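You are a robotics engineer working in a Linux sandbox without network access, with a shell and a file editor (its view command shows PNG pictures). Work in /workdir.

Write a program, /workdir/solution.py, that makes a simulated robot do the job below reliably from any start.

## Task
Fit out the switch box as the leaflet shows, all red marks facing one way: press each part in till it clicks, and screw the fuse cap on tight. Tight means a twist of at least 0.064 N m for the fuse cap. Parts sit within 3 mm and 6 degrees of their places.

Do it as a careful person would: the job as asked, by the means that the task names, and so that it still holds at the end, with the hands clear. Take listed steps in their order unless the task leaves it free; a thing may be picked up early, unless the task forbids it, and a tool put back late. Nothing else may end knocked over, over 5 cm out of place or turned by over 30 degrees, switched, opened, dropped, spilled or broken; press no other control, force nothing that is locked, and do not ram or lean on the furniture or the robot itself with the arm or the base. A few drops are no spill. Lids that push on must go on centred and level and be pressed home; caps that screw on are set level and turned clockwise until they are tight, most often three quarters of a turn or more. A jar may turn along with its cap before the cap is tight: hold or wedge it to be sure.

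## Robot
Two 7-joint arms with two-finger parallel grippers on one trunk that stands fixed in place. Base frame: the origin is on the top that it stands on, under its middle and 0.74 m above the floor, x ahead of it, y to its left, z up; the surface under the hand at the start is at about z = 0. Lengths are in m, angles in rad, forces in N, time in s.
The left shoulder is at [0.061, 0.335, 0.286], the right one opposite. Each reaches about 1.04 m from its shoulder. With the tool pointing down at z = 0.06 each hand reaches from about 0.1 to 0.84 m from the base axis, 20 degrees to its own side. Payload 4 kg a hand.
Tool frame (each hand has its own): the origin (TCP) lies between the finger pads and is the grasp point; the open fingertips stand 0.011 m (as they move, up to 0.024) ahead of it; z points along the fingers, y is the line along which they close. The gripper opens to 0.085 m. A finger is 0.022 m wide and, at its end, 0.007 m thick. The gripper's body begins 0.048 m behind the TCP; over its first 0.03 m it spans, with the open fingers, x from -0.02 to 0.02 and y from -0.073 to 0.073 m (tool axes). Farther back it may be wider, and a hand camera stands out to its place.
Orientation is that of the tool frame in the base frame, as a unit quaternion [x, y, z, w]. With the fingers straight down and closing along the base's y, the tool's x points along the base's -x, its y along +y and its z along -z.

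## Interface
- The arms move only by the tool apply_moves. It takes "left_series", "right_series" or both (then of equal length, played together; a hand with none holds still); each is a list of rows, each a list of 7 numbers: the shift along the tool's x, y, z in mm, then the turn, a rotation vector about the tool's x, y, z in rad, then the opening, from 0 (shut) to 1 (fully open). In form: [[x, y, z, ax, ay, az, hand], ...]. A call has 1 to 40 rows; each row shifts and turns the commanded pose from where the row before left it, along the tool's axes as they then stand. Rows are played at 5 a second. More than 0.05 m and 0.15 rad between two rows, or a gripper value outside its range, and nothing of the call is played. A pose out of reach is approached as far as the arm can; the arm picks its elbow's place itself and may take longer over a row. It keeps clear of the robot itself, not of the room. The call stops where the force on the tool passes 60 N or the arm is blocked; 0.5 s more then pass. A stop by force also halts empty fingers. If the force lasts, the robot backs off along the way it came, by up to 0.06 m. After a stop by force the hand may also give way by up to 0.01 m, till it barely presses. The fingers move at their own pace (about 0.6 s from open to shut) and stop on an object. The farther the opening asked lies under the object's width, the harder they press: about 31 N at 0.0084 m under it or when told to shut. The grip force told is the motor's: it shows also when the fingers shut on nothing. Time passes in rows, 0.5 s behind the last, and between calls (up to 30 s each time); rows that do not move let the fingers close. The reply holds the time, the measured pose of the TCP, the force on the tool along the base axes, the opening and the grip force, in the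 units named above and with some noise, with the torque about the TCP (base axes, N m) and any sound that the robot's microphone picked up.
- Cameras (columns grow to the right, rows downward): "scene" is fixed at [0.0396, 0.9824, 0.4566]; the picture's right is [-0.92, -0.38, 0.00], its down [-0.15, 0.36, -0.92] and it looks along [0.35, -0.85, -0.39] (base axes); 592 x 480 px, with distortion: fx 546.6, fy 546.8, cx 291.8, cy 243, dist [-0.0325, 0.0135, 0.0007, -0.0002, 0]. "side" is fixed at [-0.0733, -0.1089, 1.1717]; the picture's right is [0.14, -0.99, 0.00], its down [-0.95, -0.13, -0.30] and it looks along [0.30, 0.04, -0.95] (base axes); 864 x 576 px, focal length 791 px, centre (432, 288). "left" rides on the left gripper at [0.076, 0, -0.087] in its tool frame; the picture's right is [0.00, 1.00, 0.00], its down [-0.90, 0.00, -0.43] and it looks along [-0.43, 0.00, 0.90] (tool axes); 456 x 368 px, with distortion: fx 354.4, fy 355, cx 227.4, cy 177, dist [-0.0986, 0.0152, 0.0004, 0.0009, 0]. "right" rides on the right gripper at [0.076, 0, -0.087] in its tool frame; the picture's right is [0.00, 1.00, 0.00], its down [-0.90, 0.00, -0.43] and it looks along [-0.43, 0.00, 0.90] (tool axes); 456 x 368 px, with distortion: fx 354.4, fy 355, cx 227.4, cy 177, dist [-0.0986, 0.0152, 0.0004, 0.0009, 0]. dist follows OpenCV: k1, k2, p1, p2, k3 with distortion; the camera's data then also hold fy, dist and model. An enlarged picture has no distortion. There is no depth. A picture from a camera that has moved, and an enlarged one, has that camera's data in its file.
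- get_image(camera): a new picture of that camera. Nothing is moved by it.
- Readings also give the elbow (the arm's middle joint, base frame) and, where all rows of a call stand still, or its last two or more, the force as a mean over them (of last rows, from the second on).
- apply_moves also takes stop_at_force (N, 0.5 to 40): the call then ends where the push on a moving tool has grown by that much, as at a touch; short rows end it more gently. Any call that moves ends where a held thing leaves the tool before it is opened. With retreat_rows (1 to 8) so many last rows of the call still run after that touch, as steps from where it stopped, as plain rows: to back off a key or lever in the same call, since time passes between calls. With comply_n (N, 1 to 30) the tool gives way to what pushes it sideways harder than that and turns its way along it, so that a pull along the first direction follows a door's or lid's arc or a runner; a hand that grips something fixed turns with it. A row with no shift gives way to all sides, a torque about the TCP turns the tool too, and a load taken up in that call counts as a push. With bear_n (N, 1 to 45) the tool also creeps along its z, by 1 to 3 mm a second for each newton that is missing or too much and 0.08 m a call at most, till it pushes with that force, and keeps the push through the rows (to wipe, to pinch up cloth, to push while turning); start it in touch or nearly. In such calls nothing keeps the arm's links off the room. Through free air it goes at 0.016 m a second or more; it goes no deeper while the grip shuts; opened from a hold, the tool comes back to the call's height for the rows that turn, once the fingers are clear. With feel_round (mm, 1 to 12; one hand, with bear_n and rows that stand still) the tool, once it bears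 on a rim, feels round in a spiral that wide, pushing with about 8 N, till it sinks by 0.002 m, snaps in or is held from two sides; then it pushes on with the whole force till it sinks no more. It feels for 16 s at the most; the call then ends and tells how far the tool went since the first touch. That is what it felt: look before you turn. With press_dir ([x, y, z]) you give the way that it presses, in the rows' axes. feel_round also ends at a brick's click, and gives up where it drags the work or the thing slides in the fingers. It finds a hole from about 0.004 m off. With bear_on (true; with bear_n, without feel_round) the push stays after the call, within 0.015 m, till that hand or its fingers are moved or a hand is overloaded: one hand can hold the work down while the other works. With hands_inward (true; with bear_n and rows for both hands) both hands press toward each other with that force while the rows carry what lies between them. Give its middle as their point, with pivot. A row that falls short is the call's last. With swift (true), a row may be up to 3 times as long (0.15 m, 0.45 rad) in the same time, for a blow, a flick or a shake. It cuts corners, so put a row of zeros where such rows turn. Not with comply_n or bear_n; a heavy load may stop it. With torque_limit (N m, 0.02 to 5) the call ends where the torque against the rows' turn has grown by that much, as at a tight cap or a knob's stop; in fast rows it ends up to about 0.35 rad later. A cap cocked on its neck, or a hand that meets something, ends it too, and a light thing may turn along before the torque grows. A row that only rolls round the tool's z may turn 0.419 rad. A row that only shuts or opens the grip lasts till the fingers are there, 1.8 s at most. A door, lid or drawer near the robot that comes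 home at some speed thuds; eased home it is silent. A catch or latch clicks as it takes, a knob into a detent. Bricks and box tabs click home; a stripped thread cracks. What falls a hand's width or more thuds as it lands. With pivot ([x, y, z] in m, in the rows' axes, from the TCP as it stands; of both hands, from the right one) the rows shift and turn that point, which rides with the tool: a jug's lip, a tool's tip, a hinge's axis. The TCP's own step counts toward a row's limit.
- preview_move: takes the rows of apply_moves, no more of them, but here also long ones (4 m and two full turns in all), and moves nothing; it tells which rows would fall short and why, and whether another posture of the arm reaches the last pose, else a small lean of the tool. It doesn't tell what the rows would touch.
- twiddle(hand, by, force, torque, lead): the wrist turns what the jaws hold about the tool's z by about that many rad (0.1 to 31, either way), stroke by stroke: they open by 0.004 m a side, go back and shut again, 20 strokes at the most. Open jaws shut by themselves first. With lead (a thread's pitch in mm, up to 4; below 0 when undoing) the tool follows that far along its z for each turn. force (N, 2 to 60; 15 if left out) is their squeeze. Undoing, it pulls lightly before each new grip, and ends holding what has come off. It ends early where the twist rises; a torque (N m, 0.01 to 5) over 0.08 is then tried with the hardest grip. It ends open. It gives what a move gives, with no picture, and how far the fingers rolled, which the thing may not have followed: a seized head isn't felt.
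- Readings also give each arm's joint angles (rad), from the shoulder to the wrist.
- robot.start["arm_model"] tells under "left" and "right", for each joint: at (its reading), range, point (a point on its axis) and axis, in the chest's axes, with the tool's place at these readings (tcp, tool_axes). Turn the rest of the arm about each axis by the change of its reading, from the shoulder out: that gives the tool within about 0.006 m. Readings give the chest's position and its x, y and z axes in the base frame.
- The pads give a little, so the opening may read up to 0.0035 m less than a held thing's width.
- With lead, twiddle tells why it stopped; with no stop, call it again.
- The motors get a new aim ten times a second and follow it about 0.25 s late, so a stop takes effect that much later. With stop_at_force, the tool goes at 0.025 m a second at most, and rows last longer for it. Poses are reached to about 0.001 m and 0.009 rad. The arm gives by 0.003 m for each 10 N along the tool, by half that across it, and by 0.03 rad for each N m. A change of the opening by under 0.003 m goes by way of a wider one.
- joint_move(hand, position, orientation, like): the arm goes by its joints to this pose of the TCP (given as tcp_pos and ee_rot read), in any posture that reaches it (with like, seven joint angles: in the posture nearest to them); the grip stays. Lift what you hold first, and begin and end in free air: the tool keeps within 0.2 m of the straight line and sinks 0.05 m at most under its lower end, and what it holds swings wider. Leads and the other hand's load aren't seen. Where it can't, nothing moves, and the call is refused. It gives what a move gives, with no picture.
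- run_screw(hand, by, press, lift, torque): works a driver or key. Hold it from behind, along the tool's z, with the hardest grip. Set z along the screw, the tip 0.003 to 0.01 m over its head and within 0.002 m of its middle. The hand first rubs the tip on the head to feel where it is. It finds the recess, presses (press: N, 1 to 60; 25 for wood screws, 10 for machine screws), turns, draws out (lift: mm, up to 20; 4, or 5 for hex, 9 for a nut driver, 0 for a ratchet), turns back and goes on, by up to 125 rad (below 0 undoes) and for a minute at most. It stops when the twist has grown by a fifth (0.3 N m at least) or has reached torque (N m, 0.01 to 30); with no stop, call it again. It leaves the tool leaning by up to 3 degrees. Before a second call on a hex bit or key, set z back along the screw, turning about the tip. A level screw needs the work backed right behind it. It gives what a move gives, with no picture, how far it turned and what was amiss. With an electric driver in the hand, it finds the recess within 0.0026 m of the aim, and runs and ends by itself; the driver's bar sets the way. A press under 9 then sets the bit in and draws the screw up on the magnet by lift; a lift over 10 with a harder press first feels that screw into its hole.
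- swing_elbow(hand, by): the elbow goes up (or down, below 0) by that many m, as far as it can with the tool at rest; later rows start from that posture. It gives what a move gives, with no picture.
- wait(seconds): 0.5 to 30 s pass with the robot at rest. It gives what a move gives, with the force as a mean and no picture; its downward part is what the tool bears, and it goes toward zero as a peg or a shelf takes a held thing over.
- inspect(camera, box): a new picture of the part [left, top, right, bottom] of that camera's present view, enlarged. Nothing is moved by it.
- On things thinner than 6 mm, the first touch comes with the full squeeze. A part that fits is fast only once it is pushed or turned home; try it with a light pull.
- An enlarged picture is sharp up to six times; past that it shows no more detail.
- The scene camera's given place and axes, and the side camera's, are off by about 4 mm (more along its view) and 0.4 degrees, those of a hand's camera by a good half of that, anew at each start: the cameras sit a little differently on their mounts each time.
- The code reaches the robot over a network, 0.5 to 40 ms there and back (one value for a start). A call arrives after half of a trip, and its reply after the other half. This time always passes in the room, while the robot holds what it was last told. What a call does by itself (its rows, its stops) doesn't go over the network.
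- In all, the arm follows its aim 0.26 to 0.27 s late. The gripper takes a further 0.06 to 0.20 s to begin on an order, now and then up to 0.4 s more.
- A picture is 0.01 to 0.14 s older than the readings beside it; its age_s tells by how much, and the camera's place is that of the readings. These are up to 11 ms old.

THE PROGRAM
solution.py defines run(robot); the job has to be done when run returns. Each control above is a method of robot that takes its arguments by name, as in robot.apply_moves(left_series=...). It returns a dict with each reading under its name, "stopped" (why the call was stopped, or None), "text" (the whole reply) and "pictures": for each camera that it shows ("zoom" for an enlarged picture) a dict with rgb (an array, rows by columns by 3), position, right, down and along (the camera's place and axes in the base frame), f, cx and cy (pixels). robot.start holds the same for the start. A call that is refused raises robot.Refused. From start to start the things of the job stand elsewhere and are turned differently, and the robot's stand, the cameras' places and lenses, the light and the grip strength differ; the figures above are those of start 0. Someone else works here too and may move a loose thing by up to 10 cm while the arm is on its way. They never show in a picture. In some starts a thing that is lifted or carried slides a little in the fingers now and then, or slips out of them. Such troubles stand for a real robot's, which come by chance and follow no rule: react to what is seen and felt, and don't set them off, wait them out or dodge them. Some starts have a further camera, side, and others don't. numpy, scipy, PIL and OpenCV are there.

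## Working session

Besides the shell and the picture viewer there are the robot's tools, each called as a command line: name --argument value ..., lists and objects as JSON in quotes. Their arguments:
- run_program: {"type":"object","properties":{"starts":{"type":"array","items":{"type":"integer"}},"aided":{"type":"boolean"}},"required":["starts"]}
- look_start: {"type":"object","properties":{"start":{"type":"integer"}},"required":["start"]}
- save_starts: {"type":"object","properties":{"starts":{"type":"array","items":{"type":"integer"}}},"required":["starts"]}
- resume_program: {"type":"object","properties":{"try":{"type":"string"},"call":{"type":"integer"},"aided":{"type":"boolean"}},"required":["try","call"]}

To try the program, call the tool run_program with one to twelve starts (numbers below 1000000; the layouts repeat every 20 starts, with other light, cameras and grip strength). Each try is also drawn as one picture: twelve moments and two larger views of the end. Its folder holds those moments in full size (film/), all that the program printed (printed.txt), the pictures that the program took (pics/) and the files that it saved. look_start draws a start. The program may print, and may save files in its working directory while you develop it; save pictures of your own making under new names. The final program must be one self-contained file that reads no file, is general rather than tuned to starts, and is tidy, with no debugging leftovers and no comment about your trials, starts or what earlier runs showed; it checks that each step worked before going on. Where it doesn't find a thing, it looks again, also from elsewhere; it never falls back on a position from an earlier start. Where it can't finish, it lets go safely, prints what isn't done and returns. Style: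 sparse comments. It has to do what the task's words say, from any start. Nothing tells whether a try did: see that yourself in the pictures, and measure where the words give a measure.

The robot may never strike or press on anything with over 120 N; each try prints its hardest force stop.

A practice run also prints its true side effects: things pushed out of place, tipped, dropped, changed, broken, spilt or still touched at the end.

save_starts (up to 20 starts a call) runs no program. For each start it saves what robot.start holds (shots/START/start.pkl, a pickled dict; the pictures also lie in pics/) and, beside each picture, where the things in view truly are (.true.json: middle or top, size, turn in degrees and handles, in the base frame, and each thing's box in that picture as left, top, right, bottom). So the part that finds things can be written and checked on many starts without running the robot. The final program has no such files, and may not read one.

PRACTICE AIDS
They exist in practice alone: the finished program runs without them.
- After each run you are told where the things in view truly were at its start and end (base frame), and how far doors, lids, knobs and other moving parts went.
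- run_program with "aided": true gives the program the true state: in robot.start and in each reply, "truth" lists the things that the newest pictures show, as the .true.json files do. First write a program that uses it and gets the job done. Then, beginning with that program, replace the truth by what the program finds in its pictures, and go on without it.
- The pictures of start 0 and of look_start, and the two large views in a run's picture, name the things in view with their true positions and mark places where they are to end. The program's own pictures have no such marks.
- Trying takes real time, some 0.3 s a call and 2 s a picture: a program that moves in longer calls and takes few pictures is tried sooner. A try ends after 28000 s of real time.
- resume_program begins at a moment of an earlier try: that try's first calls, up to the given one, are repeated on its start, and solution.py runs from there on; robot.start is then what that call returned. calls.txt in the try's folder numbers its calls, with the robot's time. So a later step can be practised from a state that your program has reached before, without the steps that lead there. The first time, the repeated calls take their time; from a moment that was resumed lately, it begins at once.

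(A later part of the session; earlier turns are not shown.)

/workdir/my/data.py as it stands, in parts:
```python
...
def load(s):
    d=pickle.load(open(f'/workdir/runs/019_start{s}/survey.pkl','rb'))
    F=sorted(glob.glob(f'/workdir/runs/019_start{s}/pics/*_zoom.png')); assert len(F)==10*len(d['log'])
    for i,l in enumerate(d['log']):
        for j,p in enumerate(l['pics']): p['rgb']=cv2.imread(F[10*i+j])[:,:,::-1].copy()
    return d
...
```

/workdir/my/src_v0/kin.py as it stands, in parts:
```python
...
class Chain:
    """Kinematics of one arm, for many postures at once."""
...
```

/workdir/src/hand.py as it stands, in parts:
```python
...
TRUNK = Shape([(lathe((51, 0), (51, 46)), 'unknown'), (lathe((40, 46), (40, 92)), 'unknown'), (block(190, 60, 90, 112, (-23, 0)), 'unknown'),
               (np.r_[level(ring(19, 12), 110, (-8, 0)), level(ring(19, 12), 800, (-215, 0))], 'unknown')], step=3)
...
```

View /workdir/my/m1.png

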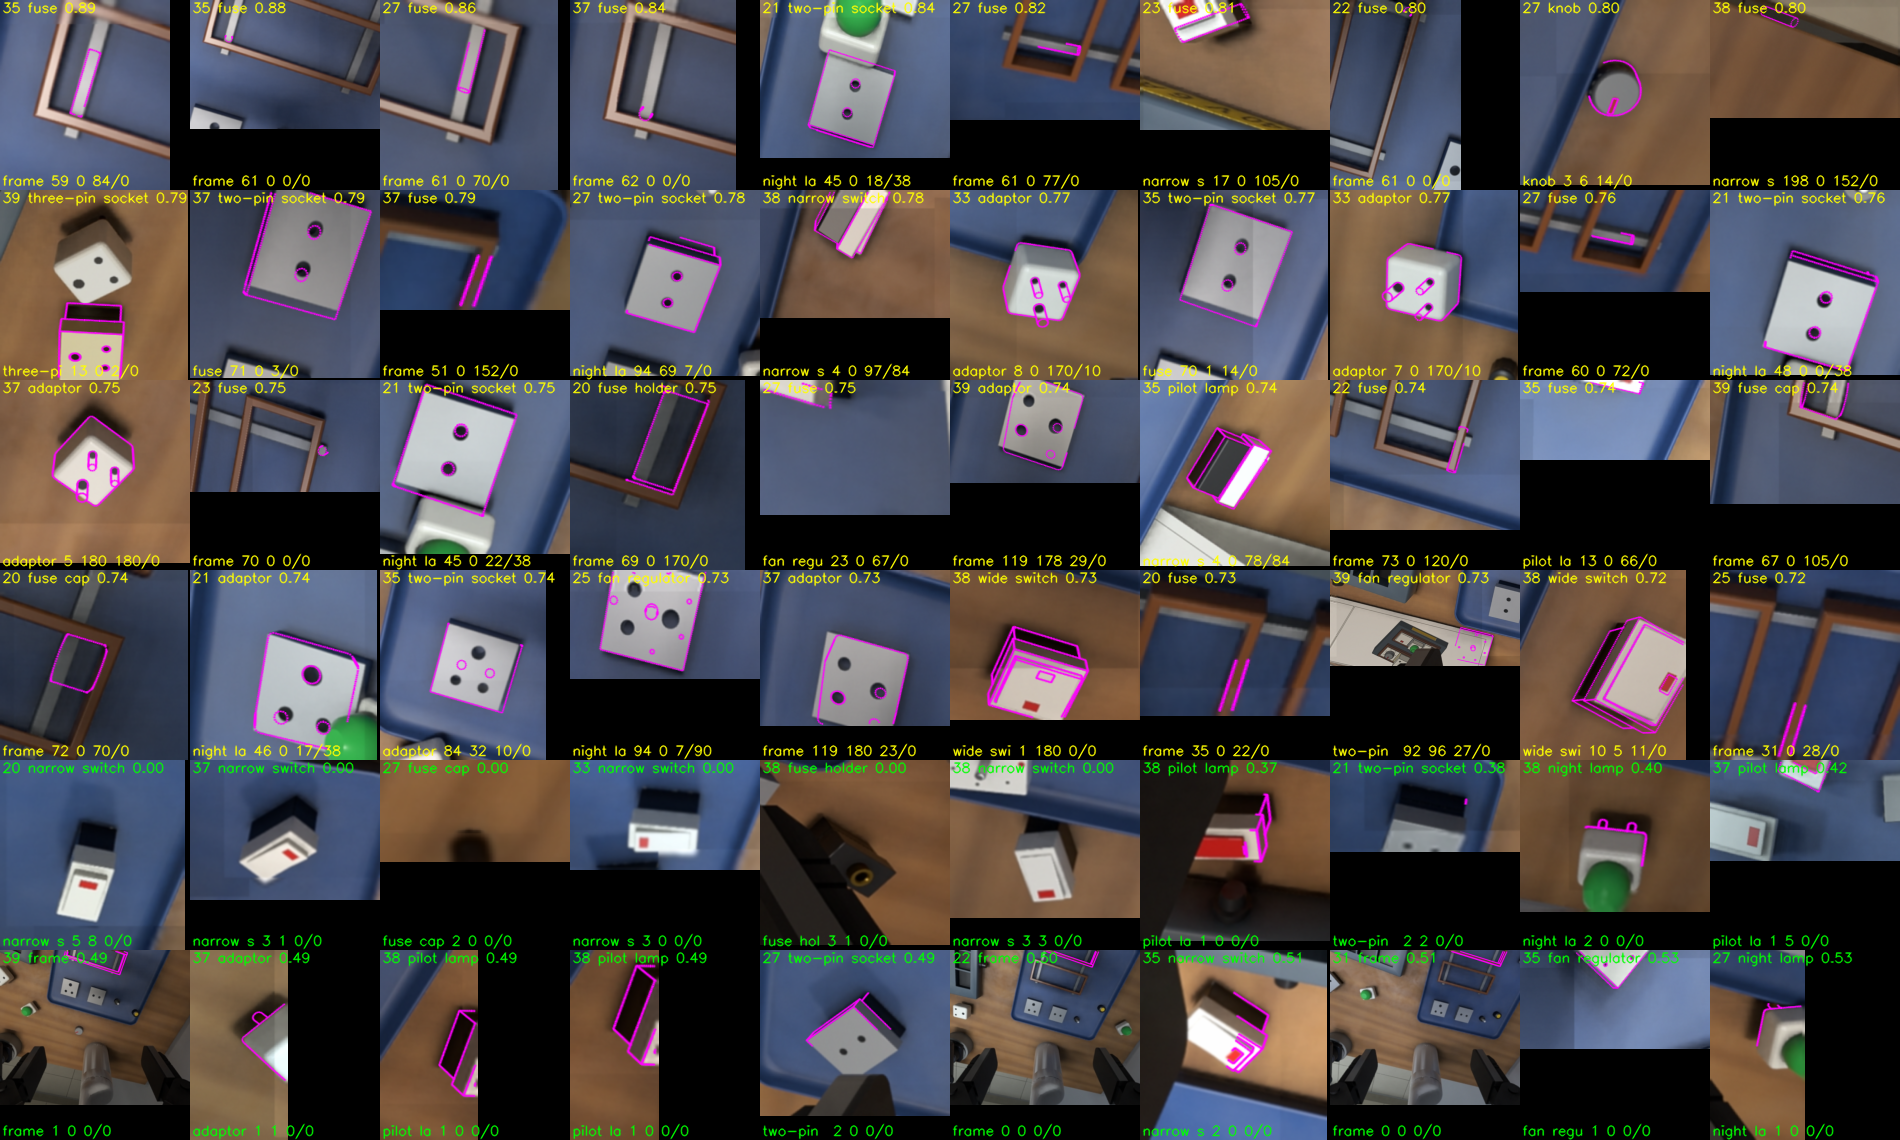

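```bash
cd /workdir
cat my/exp9.py | head -70; echo ------; cat my/exp10.py | head -50; echo -----; cut -c1-170 runs/015_start9/printed.txt | head -24; echo; cut -c1-260 runs/016_start9/printed.txt | grep -v "^\[" | head -30
```

```text
def brief(A,tag):
    h=[l[:90] for l in A.r['text'].split('\n') if not l.startswith(('left_','right_','chest','t:','stops so')) and 'joints allow' not in l]
    print(tag,A.r['t'],(A.T[:3,3]*1000).round(1),'err',((A.T-A.cmd)[:3,3]*1000).round(1),A.r[A.h+'_contact_force'],A.r[A.h+'_ft_torque'][2],A.r[A.h+'_finger_gap'],*h)
def tr(A,name):
    t=[t for t in A.r['truth']+[dict(name='cartridge fuse',centre=[0.276,-0.335],yaw=-90,foot_top_z=[0.004]),dict(name='fuse cap',centre=[0.414,-0.084],yaw=-96,foot_top_z=[0.0])] if t['name'].startswith(name)][0]
    return pose(rot(Z,np.radians(t['yaw'])),[*t['centre'][:2],t['foot_top_z'][0]])
def step(A,tag,dz,n,until=None):
    for i in range(n):
        A.line(shifted(A.cmd,[0,0,dz*MM])); brief(A,tag)
        if until and until(): break
def bring(robot,A,B,name,tname,place,gz,width,yaws,spins,tilts=(0,),depth=0.02,extra=0.015):
    S=SHAPES[name]; P=tr(A,tname); goal=B@pose(None,np.array(place)*MM)
    up=pose(None,[0,0,-0.07]); best=None
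    for tl in tilts:
     for a in yaws:
      for sp in spins:
        G=pose(rot(Z,a)@DOWN@rot(Y,tl),[0,0,gz+0.011*abs(np.sin(tl))])@pose(None,[0,0,-tip(width)]); g=goal@pose(rot(Z,sp))
        if best is None and feasible(A,[P@G,g@G,P@G@up,shifted(P@G,[0,0,0.14]),g@G@up]): best=G,sp,tl
    G,sp,tl=best; place=pose(rot(Z,sp),np.array(place)*MM); goal=B@place; print(name,'tilt',tl)
    A.gap=min(width+extra,0.085); A.go(shifted(P@G@up,[0,0,0.05])); brief(A,'go'); A.line(P@G@up); brief(A,'pre')
    v=A.look(apply(P,S.corners)); P=refine(S,[v],P,FLAT); print(name,show(P),support(S,[v],P))
    A.line(P@G@pose(None,[0,0,-0.015])); brief(A,'near'); A.line(P@G,stop_at_force=5); brief(A,'at'); A.grip(0); brief(A,'grip')
    G=inv(P)@A.T
    A.line(shifted(A.cmd,[0,0,0.14])); brief(A,'lift')
    A.go(shifted(goal@G,[0,0,0.10])); brief(A,'go')
    A.line(shifted(goal@G,[0,0,0.06])); brief(A,'pre')
    H=A.T@inv(G); v=A.look(apply(H,S.corners)); H=refine(S,[v],H,[.002,.002,3e-4,.01,.01,.02]); G2=inv(H)@v.given@inv(A.cam)
    print('in hand',show(G@inv(G2)),support(S,[v],H))
    A.line(shifted(goal@G2,[0,0,depth])); brief(A,'over'); print('goal z',(goal@G2)[2,3])
    return goal@G2
def away(robot,A,g,name):
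    A.grip(g); brief(A,'open'); A.line(shifted(A.cmd,[0,0,0.06])); brief(A,'up'); robot.get_image(camera=A.h)
    print([t for t in A.r['truth'] if t['name'].startswith(name)])
    A.line(shifted(A.cmd,[0,0,0.06]))
def run(robot):
    robot.start=robot.wait(seconds=0.5)|{'pictures':{}}
    A=Arm(robot,'left'); A.gap=0; Fv=lambda:np.array(A.r['left_contact_force']); F=lambda:Fv()[2]
    heard=lambda:'heard' in A.r['text']
    def push(tag,d,n,lim):
        log=[]; p0=A.T[:3,3].copy()
        for i in range(n):
            A.rows([[*d,0,0,0]]+[[0]*6]*2); dirn=A.T[:3,:3]@unit(np.array(d,float))
            log.append('%.1f:%.1f'%((A.T[:3,3]-p0)@dirn*1000,-Fv()@dirn))
            if heard() or -Fv()@dirn>lim: break
        print(tag,' '.join(log)); brief(A,'  ->')
    def relax(): A.rows([[0]*6]*4,comply_n=1); brief(A,'relax')
    brief(A,'start')
    push('pull',(0,0,-1),16,25); push('up',(0,0,-1),3,25); push('down',(0,0,0.5),24,20); relax()
    push('side x',(0.5,0,0),14,15); relax(); A.rows([[0]*6]*4,bear_n=10); brief(A,'bear'); relax()
    push('side y',(0,0.5,0),14,15); relax(); A.rows([[0]*6]*4,bear_n=10); brief(A,'bear'); relax()
    push('pull',(0,0,-1),16,25); push('down',(0,0,0.5),24,20); relax()
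    for i in range(3):
        A.grip(0.056); brief(A,'open'); A.rows([[0,(0.7,-1.5,0.8)[i],0,0,0,0]]); A.grip(0); brief(A,'shut')
    push('pull',(0,0,-1),16,25)
------
def brief(A,tag):
    h=[l[:90] for l in A.r['text'].split('\n') if not l.startswith(('left_','right_','chest','t:','stops so')) and 'joints allow' not in l]
    print(tag,A.r['t'],(A.T[:3,3]*1000).round(1),'err',((A.T-A.cmd)[:3,3]*1000).round(1),A.r[A.h+'_contact_force'],A.r[A.h+'_ft_torque'][2],A.r[A.h+'_finger_gap'],*h)
def tr(A,name):
    t=[t for t in A.r['truth']+[dict(name='cartridge fuse',centre=[0.276,-0.335],yaw=-90,foot_top_z=[0.004]),dict(name='three-pin adaptor',centre=[0.574,-0.317],yaw=156,foot_top_z=[0.0]),dict(name='plug-in',centre=[0.301,-0.386],yaw=85,foot_top_z=[0.004]),dict(name='fuse cap',centre=[0.414,-0.084],yaw=-96,foot_top_z=[0.0])] if t['name'].startswith(name)][0]
    return pose(rot(Z,np.radians(t['yaw'])),[*t['centre'][:2],t['foot_top_z'][0]])
def step(A,tag,dz,n,until=None):
    for i in range(n):
        A.line(shifted(A.cmd,[0,0,dz*MM])); brief(A,tag)
        if until and until(): break
def bring(robot,A,B,name,tname,place,gz,width,yaws,spins,tilts=(0,),depth=0.02,extra=0.015):
    S=SHAPES[name]; P=tr(A,tname); goal=B@pose(None,np.array(place)*MM)
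    up=pose(None,[0,0,-0.07]); best=None
    for tl in tilts:
     for a in yaws:
      for sp in spins:
        G=pose(rot(Z,a)@DOWN@rot(Y,tl),[0,0,gz+0.011*abs(np.sin(tl))])@pose(None,[0,0,-tip(width)]); g=goal@pose(rot(Z,sp))
        if best is None and feasible(A,[P@G,g@G,P@G@up,shifted(P@G,[0,0,0.14]),g@G@up]): best=G,sp,tl
    G,sp,tl=best; place=pose(rot(Z,sp),np.array(place)*MM); goal=B@place; print(name,'tilt',tl)
    A.gap=min(width+extra,0.085); A.go(shifted(P@G@up,[0,0,0.05])); brief(A,'go'); A.line(P@G@up); brief(A,'pre')
    v=A.look(apply(P,S.corners)); P=refine(S,[v],P,FLAT); print(name,show(P),support(S,[v],P))
    A.line(P@G@pose(None,[0,0,-0.015])); brief(A,'near'); A.line(P@G,stop_at_force=5); brief(A,'at'); A.grip(0); brief(A,'grip')
    G=inv(P)@A.T
    A.line(shifted(A.cmd,[0,0,0.14])); brief(A,'lift')
    A.go(shifted(goal@G,[0,0,0.10])); brief(A,'go')
    A.line(shifted(goal@G,[0,0,0.06])); brief(A,'pre')
    H=A.T@inv(G); v=A.look(apply(H,S.corners)); H=refine(S,[v],H,[.002,.002,3e-4,.01,.01,.02]); G2=inv(H)@v.given@inv(A.cam)
    print('in hand',show(G@inv(G2)),support(S,[v],H))
    A.line(shifted(goal@G2,[0,0,depth])); brief(A,'over'); print('goal z',(goal@G2)[2,3])
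    return goal@G2
def away(robot,A,g,name):
    A.grip(g); brief(A,'open'); A.line(shifted(A.cmd,[0,0,0.06])); brief(A,'up'); robot.get_image(camera=A.h)
    print([t for t in A.r['truth'] if t['name'].startswith(name)])
    A.line(shifted(A.cmd,[0,0,0.06]))
def run(robot):
    robot.start=robot.wait(seconds=0.5)|{'pictures':{}}
    A=Arm(robot,'right'); A.mount=pose(Rot.from_rotvec(np.radians([-0.16,0.1,0.1])).as_matrix(),np.array([-3.59,-2.5,2.42])*MM)
    B=pose(rot(Z,np.radians(-83.72)),[0.2580,0.05905,0]); F=lambda:A.r['right_contact_force'][2]; A.gap=0
    heard=lambda:'heard' in A.r['text']
    def sync(): robot.get_image(camera='scene'); A.r=robot.wait(seconds=0.5)
    def cap(): print([(t['name'][:8],t['centre'],t['yaw'],t['tilt']) for t in A.r['truth'] if 'fuse' in t['name']])
    sync(); brief(A,'start'); cap()
    for i in range(12):
        A.rows([[0,0,0,0,0,0.12]]*3+[[0]*6]*2); brief(A,'turn'); cap()
        if abs(A.r['right_ft_torque'][2])>0.12 or abs(A.q[6])>2.6: break
    for i in range(3):
        A.r=robot.twiddle(hand='right',by=6.3,force=15,torque=0.075,lead=2); A.cmd=A.T; brief(A,'twiddle'); print([l for l in A.r['text'].split('\n') if not l.startswith(('left_','right_','chest'))]); cap()
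        if A.r['stopped']: break
    away(robot,A,0.04,'fuse cap'); sync()
    Q=np.arange(4)*np.pi/2
-----
[0.31 0.01 0.05]
go 341.7 [306.8   9.9 202.6] err [ 0.1 -0.3 -0.2] [-0.3, 0.1, -0.2] -0.01 0.0401
at 342.8 [306.3  16.   84.9] err [0.2 2.  0.1] [0.1, -0.5, -0.3] 0.0 0.0401
knob 343.8 [306.4  15.2  84.7] err [ 0.3  1.2 -0.1] [-0.4, 0.3, 0.5] -0.03 0.0302 heard: pop
up 344.9 [305.5  14.3  89.7] err [-0.6  0.3 -1.1] [-0.2, 1.2, 0.0] -0.05 0.0302
down 347.5 [306.3  14.1  84.7] err [0.2 0.1 3.9] [-0.4, 1.3, 7.8] -0.04 0.0302
unload 348.6 [306.2  14.1  84.7] err [0.1 0.1 0.9] [1.3, 2.4, 3.0] 0.01 0.0302
open 349.6 [305.1  13.6  83.6] err [-1.  -0.4 -0.2] [-0.2, -0.3, -0.2] -0.01 0.0355
press 350.4 [305.3  14.1  81.7] err [-0.8  0.1 -0.6] [0.1, 0.9, -0.4] 0.0 0.0355
press 351.1 [305.9  13.5  80.5] err [-0.2 -0.5 -0.3] [0.0, 0.0, -0.4] -0.05 0.0355
press 351.9 [305.9  13.   79.1] err [-0.2 -1.  -0.2] [-0.3, 0.5, 0.0] 0.03 0.0355
press 352.6 [306.2  13.3  78. ] err [ 0.2 -0.7  0.2] [0.6, 0.4, 1.2] 0.01 0.0355
press 353.4 [305.9  13.8  77.1] err [-0.1 -0.2  0.8] [0.5, 0.4, 0.6] -0.01 0.0355 heard: snap
press 354.1 [306.   13.7  77.1] err [-0.  -0.3  2.3] [-1.2, -0.1, 5.0] -0.01 0.0355
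press 354.9 [306.   13.7  77. ] err [-0.  -0.3  3.7] [-0.3, -2.9, 8.8] 0.04 0.0362
press 355.6 [306.1  13.7  77. ] err [ 0.1 -0.3  5.2] [-0.7, -2.6, 11.0] 0.02 0.0362
press 356.4 [306.2  13.7  76.9] err [ 0.2 -0.3  6.6] [-1.9, -3.1, 13.2] 0.03 0.0365
press 357.2 [306.2  13.7  76.9] err [ 0.2 -0.3  8.1] [0.3, -4.4, 17.7] 0.0 0.0365
up 357.9 [305.   13.2  79.1] err [-1.  -0.8  0.3] [-0.5, 0.5, -0.7] -0.02 0.0358
open 358.9 [305.   13.2  79. ] err [-1.  -0.8  0.2] [-0.7, -1.1, 1.2] 0.01 0.0397
up 359.8 [306.1  13.3 140.8] err [ 0.1 -0.7  2. ] [-0.4, -0.1, -0.4] 0.02 0.0397
[{'name': 'regulator knob', 'centre': [0.306, 0.014, 0.063], 'size': [0.03, 0.03, 0.017], 'yaw': -81.0, 'tilt': 0, 'foot_top_z': [0.054, 0.071]}]
fuse tilt 0.3
go 369.1 [ 296.  -354.8  169. ] err [ 0.2 -0.   0.4] [0.5, -0.2, -0.3] -0.01 0.0208

start 411.3 [210.3 115.2  89.2] err [0. 0. 0.] [1.3, -2.5, 5.8] 0.0 0.0221
turn 412.8 [209.5 115.   88.9] err [-0.8 -0.2 -0.3] [1.5, 0.3, 4.3] 0.01 0.0221
turn 414.4 [208.9 115.2  88.9] err [-1.4  0.  -0.3] [-0.7, 0.2, 4.9] 0.0 0.0221
turn 415.9 [208.1 115.7  88.6] err [-2.2  0.5 -0.6] [-0.6, -1.1, 3.8] 0.02 0.0221
turn 417.5 [208.1 116.4  88.5] err [-2.2  1.2 -0.7] [-2.3, 0.3, 3.9] -0.01 0.0221
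turn 419.0 [208.1 116.9  88.4] err [-2.2  1.7 -0.8] [-1.4, 4.0, 3.3] 0.02 0.0221
turn 420.6 [208.2 117.7  88.5] err [-2.1  2.5 -0.7] [-0.3, 7.3, 1.1] 0.04 0.0221
turn 422.2 [208.7 118.1  88.4] err [-1.6  2.9 -0.8] [-0.6, 7.6, 2.4] -0.04 0.0221
turn 423.7 [209.4 118.7  88.4] err [-0.9  3.5 -0.8] [0.6, 8.1, 1.5] 0.02 0.0221
turn 425.3 [210.2 118.5  88.5] err [-0.1  3.3 -0.7] [0.6, 6.0, 1.8] 0.0 0.0221
turn 426.8 [210.9 118.3  88.2] err [ 0.6  3.1 -1. ] [3.2, 4.9, 1.5] 0.0 0.0221
turn 428.4 [211.5 117.8  88.4] err [ 1.2  2.6 -0.8] [2.0, 4.9, 4.0] 0.0 0.0221
twiddle 472.2 [210.7 116.9  87.1] err [0. 0. 0.] [0.4, 0.3, 0.2] -0.01 0.0329 fingers rolled: 6.301 strokes: 4
twiddle 487.9 [210.5 117.   86.9] err [0. 0. 0.] [0.6, -0.3, 0.1] -0.01 0.0329 fingers rolled: 1.972 strokes: 3 stopped: the twist at the wrist rose to the torque asked for
open 488.8 [210.5 116.9  86.8] err [ 0.  -0.1 -0.1] [0.0, 0.3, -0.1] -0.02 0.0399
up 489.9 [211.4 118.1 150.5] err [0.9 1.1 3.6] [0.0, 0.7, 0.6] -0.02 0.0399
adaptor tilt 0
go 496.1 [ 574.  -317.3  170.6] err [ 0.  -0.3  0.3] [-0.1, -0.5, -0.5] 0.01 0.0566
pre 497.1 [ 575.8 -314.6  119.6] err [ 1.8  2.4 -0.7] [0.7, 0.0, 0.0] 0.03 0.0566
adaptor (array([ 574.55, -317.4 ,   -0.07]), array([156.46,   0.  ,  -0.  ])) (np.float64(0.866184346562741), np.float64(227.32548615377524))
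near 498.1 [ 573.7 -315.3   66.6] err [-0.9  2.1  1.3] [-0.3, -1.2, 0.6] 0.01 0.0566
at 499.2 [ 573.6 -314.9   50.8] err [-1.   2.5  0.5] [0.2, 0.1, -0.1] -0.01 0.0566
grip 500.9 [ 573.6 -315.    52.3] err [-1.   2.4  2. ] [-0.4, 0.4, 1.8] -0.01 0.042
lift 502.3 [ 575.1 -316.9  190.9] err [0.5 0.5 0.6] [0.8, 0.3, -0.8] 0.02 0.042
go 508.1 [298.6  62.1 190.6] err [-0.   0.4  0.2] [-0.2, -0.2, -0.4] 0.01 0.042
pre 508.8 [297.6  60.2 149.9] err [-1.  -1.5 -0.5] [0.0, 0.0, -0.7] 0.02 0.042
in hand (array([ 1.15, -1.8 , -0.34]), array([ 0.12, -0.06, -0.17])) (np.float64(0.6308358004768213), np.float64(230.01225266307915))
over 509.8 [300.2  61.9 110.1] err [-0.3 -1.1 -0.6] [0.5, -0.4, -0.6] -0.01 0.042
goal z 0.09070538430282274
down 510.5 [299.7  63.2 108.1] err [-0.8  0.2 -0.6] [-0.8, 0.1, -0.3] 0.01 0.042
```

```bash
cd /workdir/my && python3 -c "
from data import *
from kin import *
d=pickle.load(open('/workdir/shots/0/start.pkl','rb'))
print({k:v for k,v in d['pictures']['left'].items() if k!='rgb'})
c=Chain(d['arm_model']['left'],np.array(d['chest position'])); print(c.range.T,c.point,c.sign,c.tool,c.upper,c.fore,c.hand)
for s in range(20):
    d=pickle.load(open(f'/workdir/shots/{s}/start.pkl','rb')); print(s,d['left_tcp_pos'],d['right_tcp_pos'],np.round(d['left_joint angles'],1),np.round(d['right_joint angles'],1))
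"
```

```text
{'position': array([0.374, 0.093, 0.378]), 'right': array([0.   , 1.   , 0.002]), 'down': array([ 0.902, -0.001,  0.431]), 'along': array([ 0.431,  0.001, -0.902]), 'f': 354.4, 'cx': 227.4, 'cy': 177.0, 'fy': 355.0, 'dist': array([-0.099,  0.015,  0.   ,  0.001,  0.   ]), 'model': 'radial', 'age_s': 0.014}
[[-3.054 -2.199 -3.054  0.035 -3.054 -2.042 -3.054]
 [ 3.054  2.199  3.054  2.531  3.054  2.042  3.054]] [[0.06  0.33  0.158]
 [0.06  0.335 0.286]
 [0.06  0.342 0.496]
 [0.06  0.335 0.707]
 [0.06  0.329 0.915]
 [0.06  0.329 1.021]
 [0.06  0.329 1.189]] [-1.  1.  1.  1.  1.  1.  1.] [[-1.    -0.     0.     0.06 ]
 [ 0.    -1.    -0.     0.329]
 [ 0.    -0.     1.     1.331]
 [ 0.     0.     0.     1.   ]] 0.42080825158175683 0.31431036986061345 0.3094999884521836
0 [0.4501, 0.0934, 0.2905] [0.3745, -0.267, 0.3582] [ 0.2  0.4 -0.5  1.4  0.2  1.3  2.4] [ 2.1 -0.5  1.3  1.7  0.5  1.6  2.3]
1 [0.4001, 0.2267, 0.3549] [0.4338, -0.1524, 0.2891] [-0.7  0.6 -1.6  1.6  0.6  1.6  2.2] [-0.1  0.4 -0.8  1.6  0.3  1.3  2.4]
2 [0.4482, 0.1027, 0.2761] [0.4691, -0.3511, 0.2765] [ 0.2  0.4 -0.5  1.5  0.2  1.3  2.4] [ 0.7  0.4  1.1  1.7 -0.4  1.3 -2.7]
3 [0.3668, 0.0838, 0.3544] [0.4574, -0.2935, 0.3245] [ 0.4  0.2 -0.3  1.5  0.1  1.5  2.4] [-0.8  0.6 -1.5  1.5  0.6  1.5  2.4]
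4 [0.5357, 0.0908, 0.2643] [0.3819, -0.2563, 0.3443] [ 0.2  0.6 -0.5  1.2  0.3  1.4  2.5] [ 2.1 -0.5  1.3  1.7  0.5  1.6  2.3]
5 [0.4097, 0.2089, 0.3519] [0.445, -0.1171, 0.2534] [-0.5  0.3 -1.2  1.5  0.3  1.5  2.5] [ 0.1  0.4 -0.6  1.6  0.2  1.2  2.4]
6 [0.4437, 0.1207, 0.2722] [0.469, -0.2749, 0.3558] [ 0.1  0.4 -0.6  1.5  0.2  1.3  2.4] [-0.6  0.5 -1.3  1.4  0.5  1.6  2.5]
7 [0.4099, 0.4745, 0.2998] [0.3748, 0.0306, 0.3329] [ 0.1  0.2  0.6  1.7 -0.1  1.3 -2.6] [ 0.9  0.4  0.1  1.3 -0.   1.5  2.3]
8 [0.4406, 0.1309, 0.2685] [0.3767, -0.2638, 0.3534] [ 0.1  0.4 -0.5  1.6  0.2  1.2  2.5] [ 2.1 -0.5  1.3  1.7  0.5  1.6  2.3]
9 [0.4477, 0.1053, 0.2726] [0.5041, -0.3138, 0.2856] [ 0.1  0.4 -0.6  1.5  0.2  1.3  2.4] [-0.6  0.6 -1.1  1.5  0.5  1.4  2.6]
10 [0.3984, 0.2295, 0.2879] [0.4439, -0.121, 0.3403] [-0.7  0.5 -1.4  1.8  0.5  1.4  2.3] [ 0.1  0.4 -0.6  1.4  0.2  1.5  2.5]
11 [0.3668, 0.0833, 0.3447] [0.5277, -0.3744, 0.2797] [ 0.4  0.2 -0.3  1.5  0.1  1.4  2.4] [ 0.5  0.5  1.   1.5 -0.4  1.4 -2.6]
12 [0.4577, 0.2934, 0.2863] [0.3728, -0.0511, 0.3098] [-0.7  0.5 -1.2  1.6  0.5  1.3  2.6] [ 0.6  0.3 -0.1  1.5  0.   1.3  2.4]
13 [0.4297, 0.1633, 0.3574] [0.4377, -0.1407, 0.345] [-0.1  0.3 -0.7  1.4  0.2  1.5  2.5] [-0.   0.3 -0.7  1.4  0.2  1.5  2.5]
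14 [0.4903, 0.2344, 0.2744] [0.4296, -0.1643, 0.2868] [-0.5  0.7 -1.3  1.5  0.6  1.4  2.3] [-0.1  0.3 -0.8  1.6  0.3  1.3  2.5]
15 [0.4414, 0.1293, 0.3355] [0.4304, -0.1619, 0.3339] [ 0.1  0.3 -0.5  1.4  0.2  1.4  2.5] [-0.1  0.3 -0.8  1.5  0.2  1.4  2.5]
16 [0.4435, 0.1218, 0.3403] [0.4873, -0.2411, 0.2615] [ 0.1  0.4 -0.6  1.4  0.2  1.5  2.5] [-0.4  0.5 -1.   1.6  0.5  1.3  2.5]
17 [0.4583, 0.0357, 0.3616] [0.4498, -0.3051, 0.3343] [ 0.5  0.5 -0.2  1.1  0.1  1.6  2.4] [-0.8  0.6 -1.5  1.5  0.6  1.6  2.5]
18 [0.4591, -0.0278, 0.3625] [0.4033, -0.6152, 0.3019] [ 0.8  0.6  0.2  0.9 -0.1  1.7  2.5] [-0.5  0.3  0.2  1.5 -0.1  1.3 -2.4]
19 [0.5115, 0.3877, 0.2722] [0.373, -0.0487, 0.3104] [ 0.4  0.5  0.9  1.5 -0.4  1.3 -2.7] [ 0.6  0.3 -0.1  1.5  0.   1.3  2.4]
```

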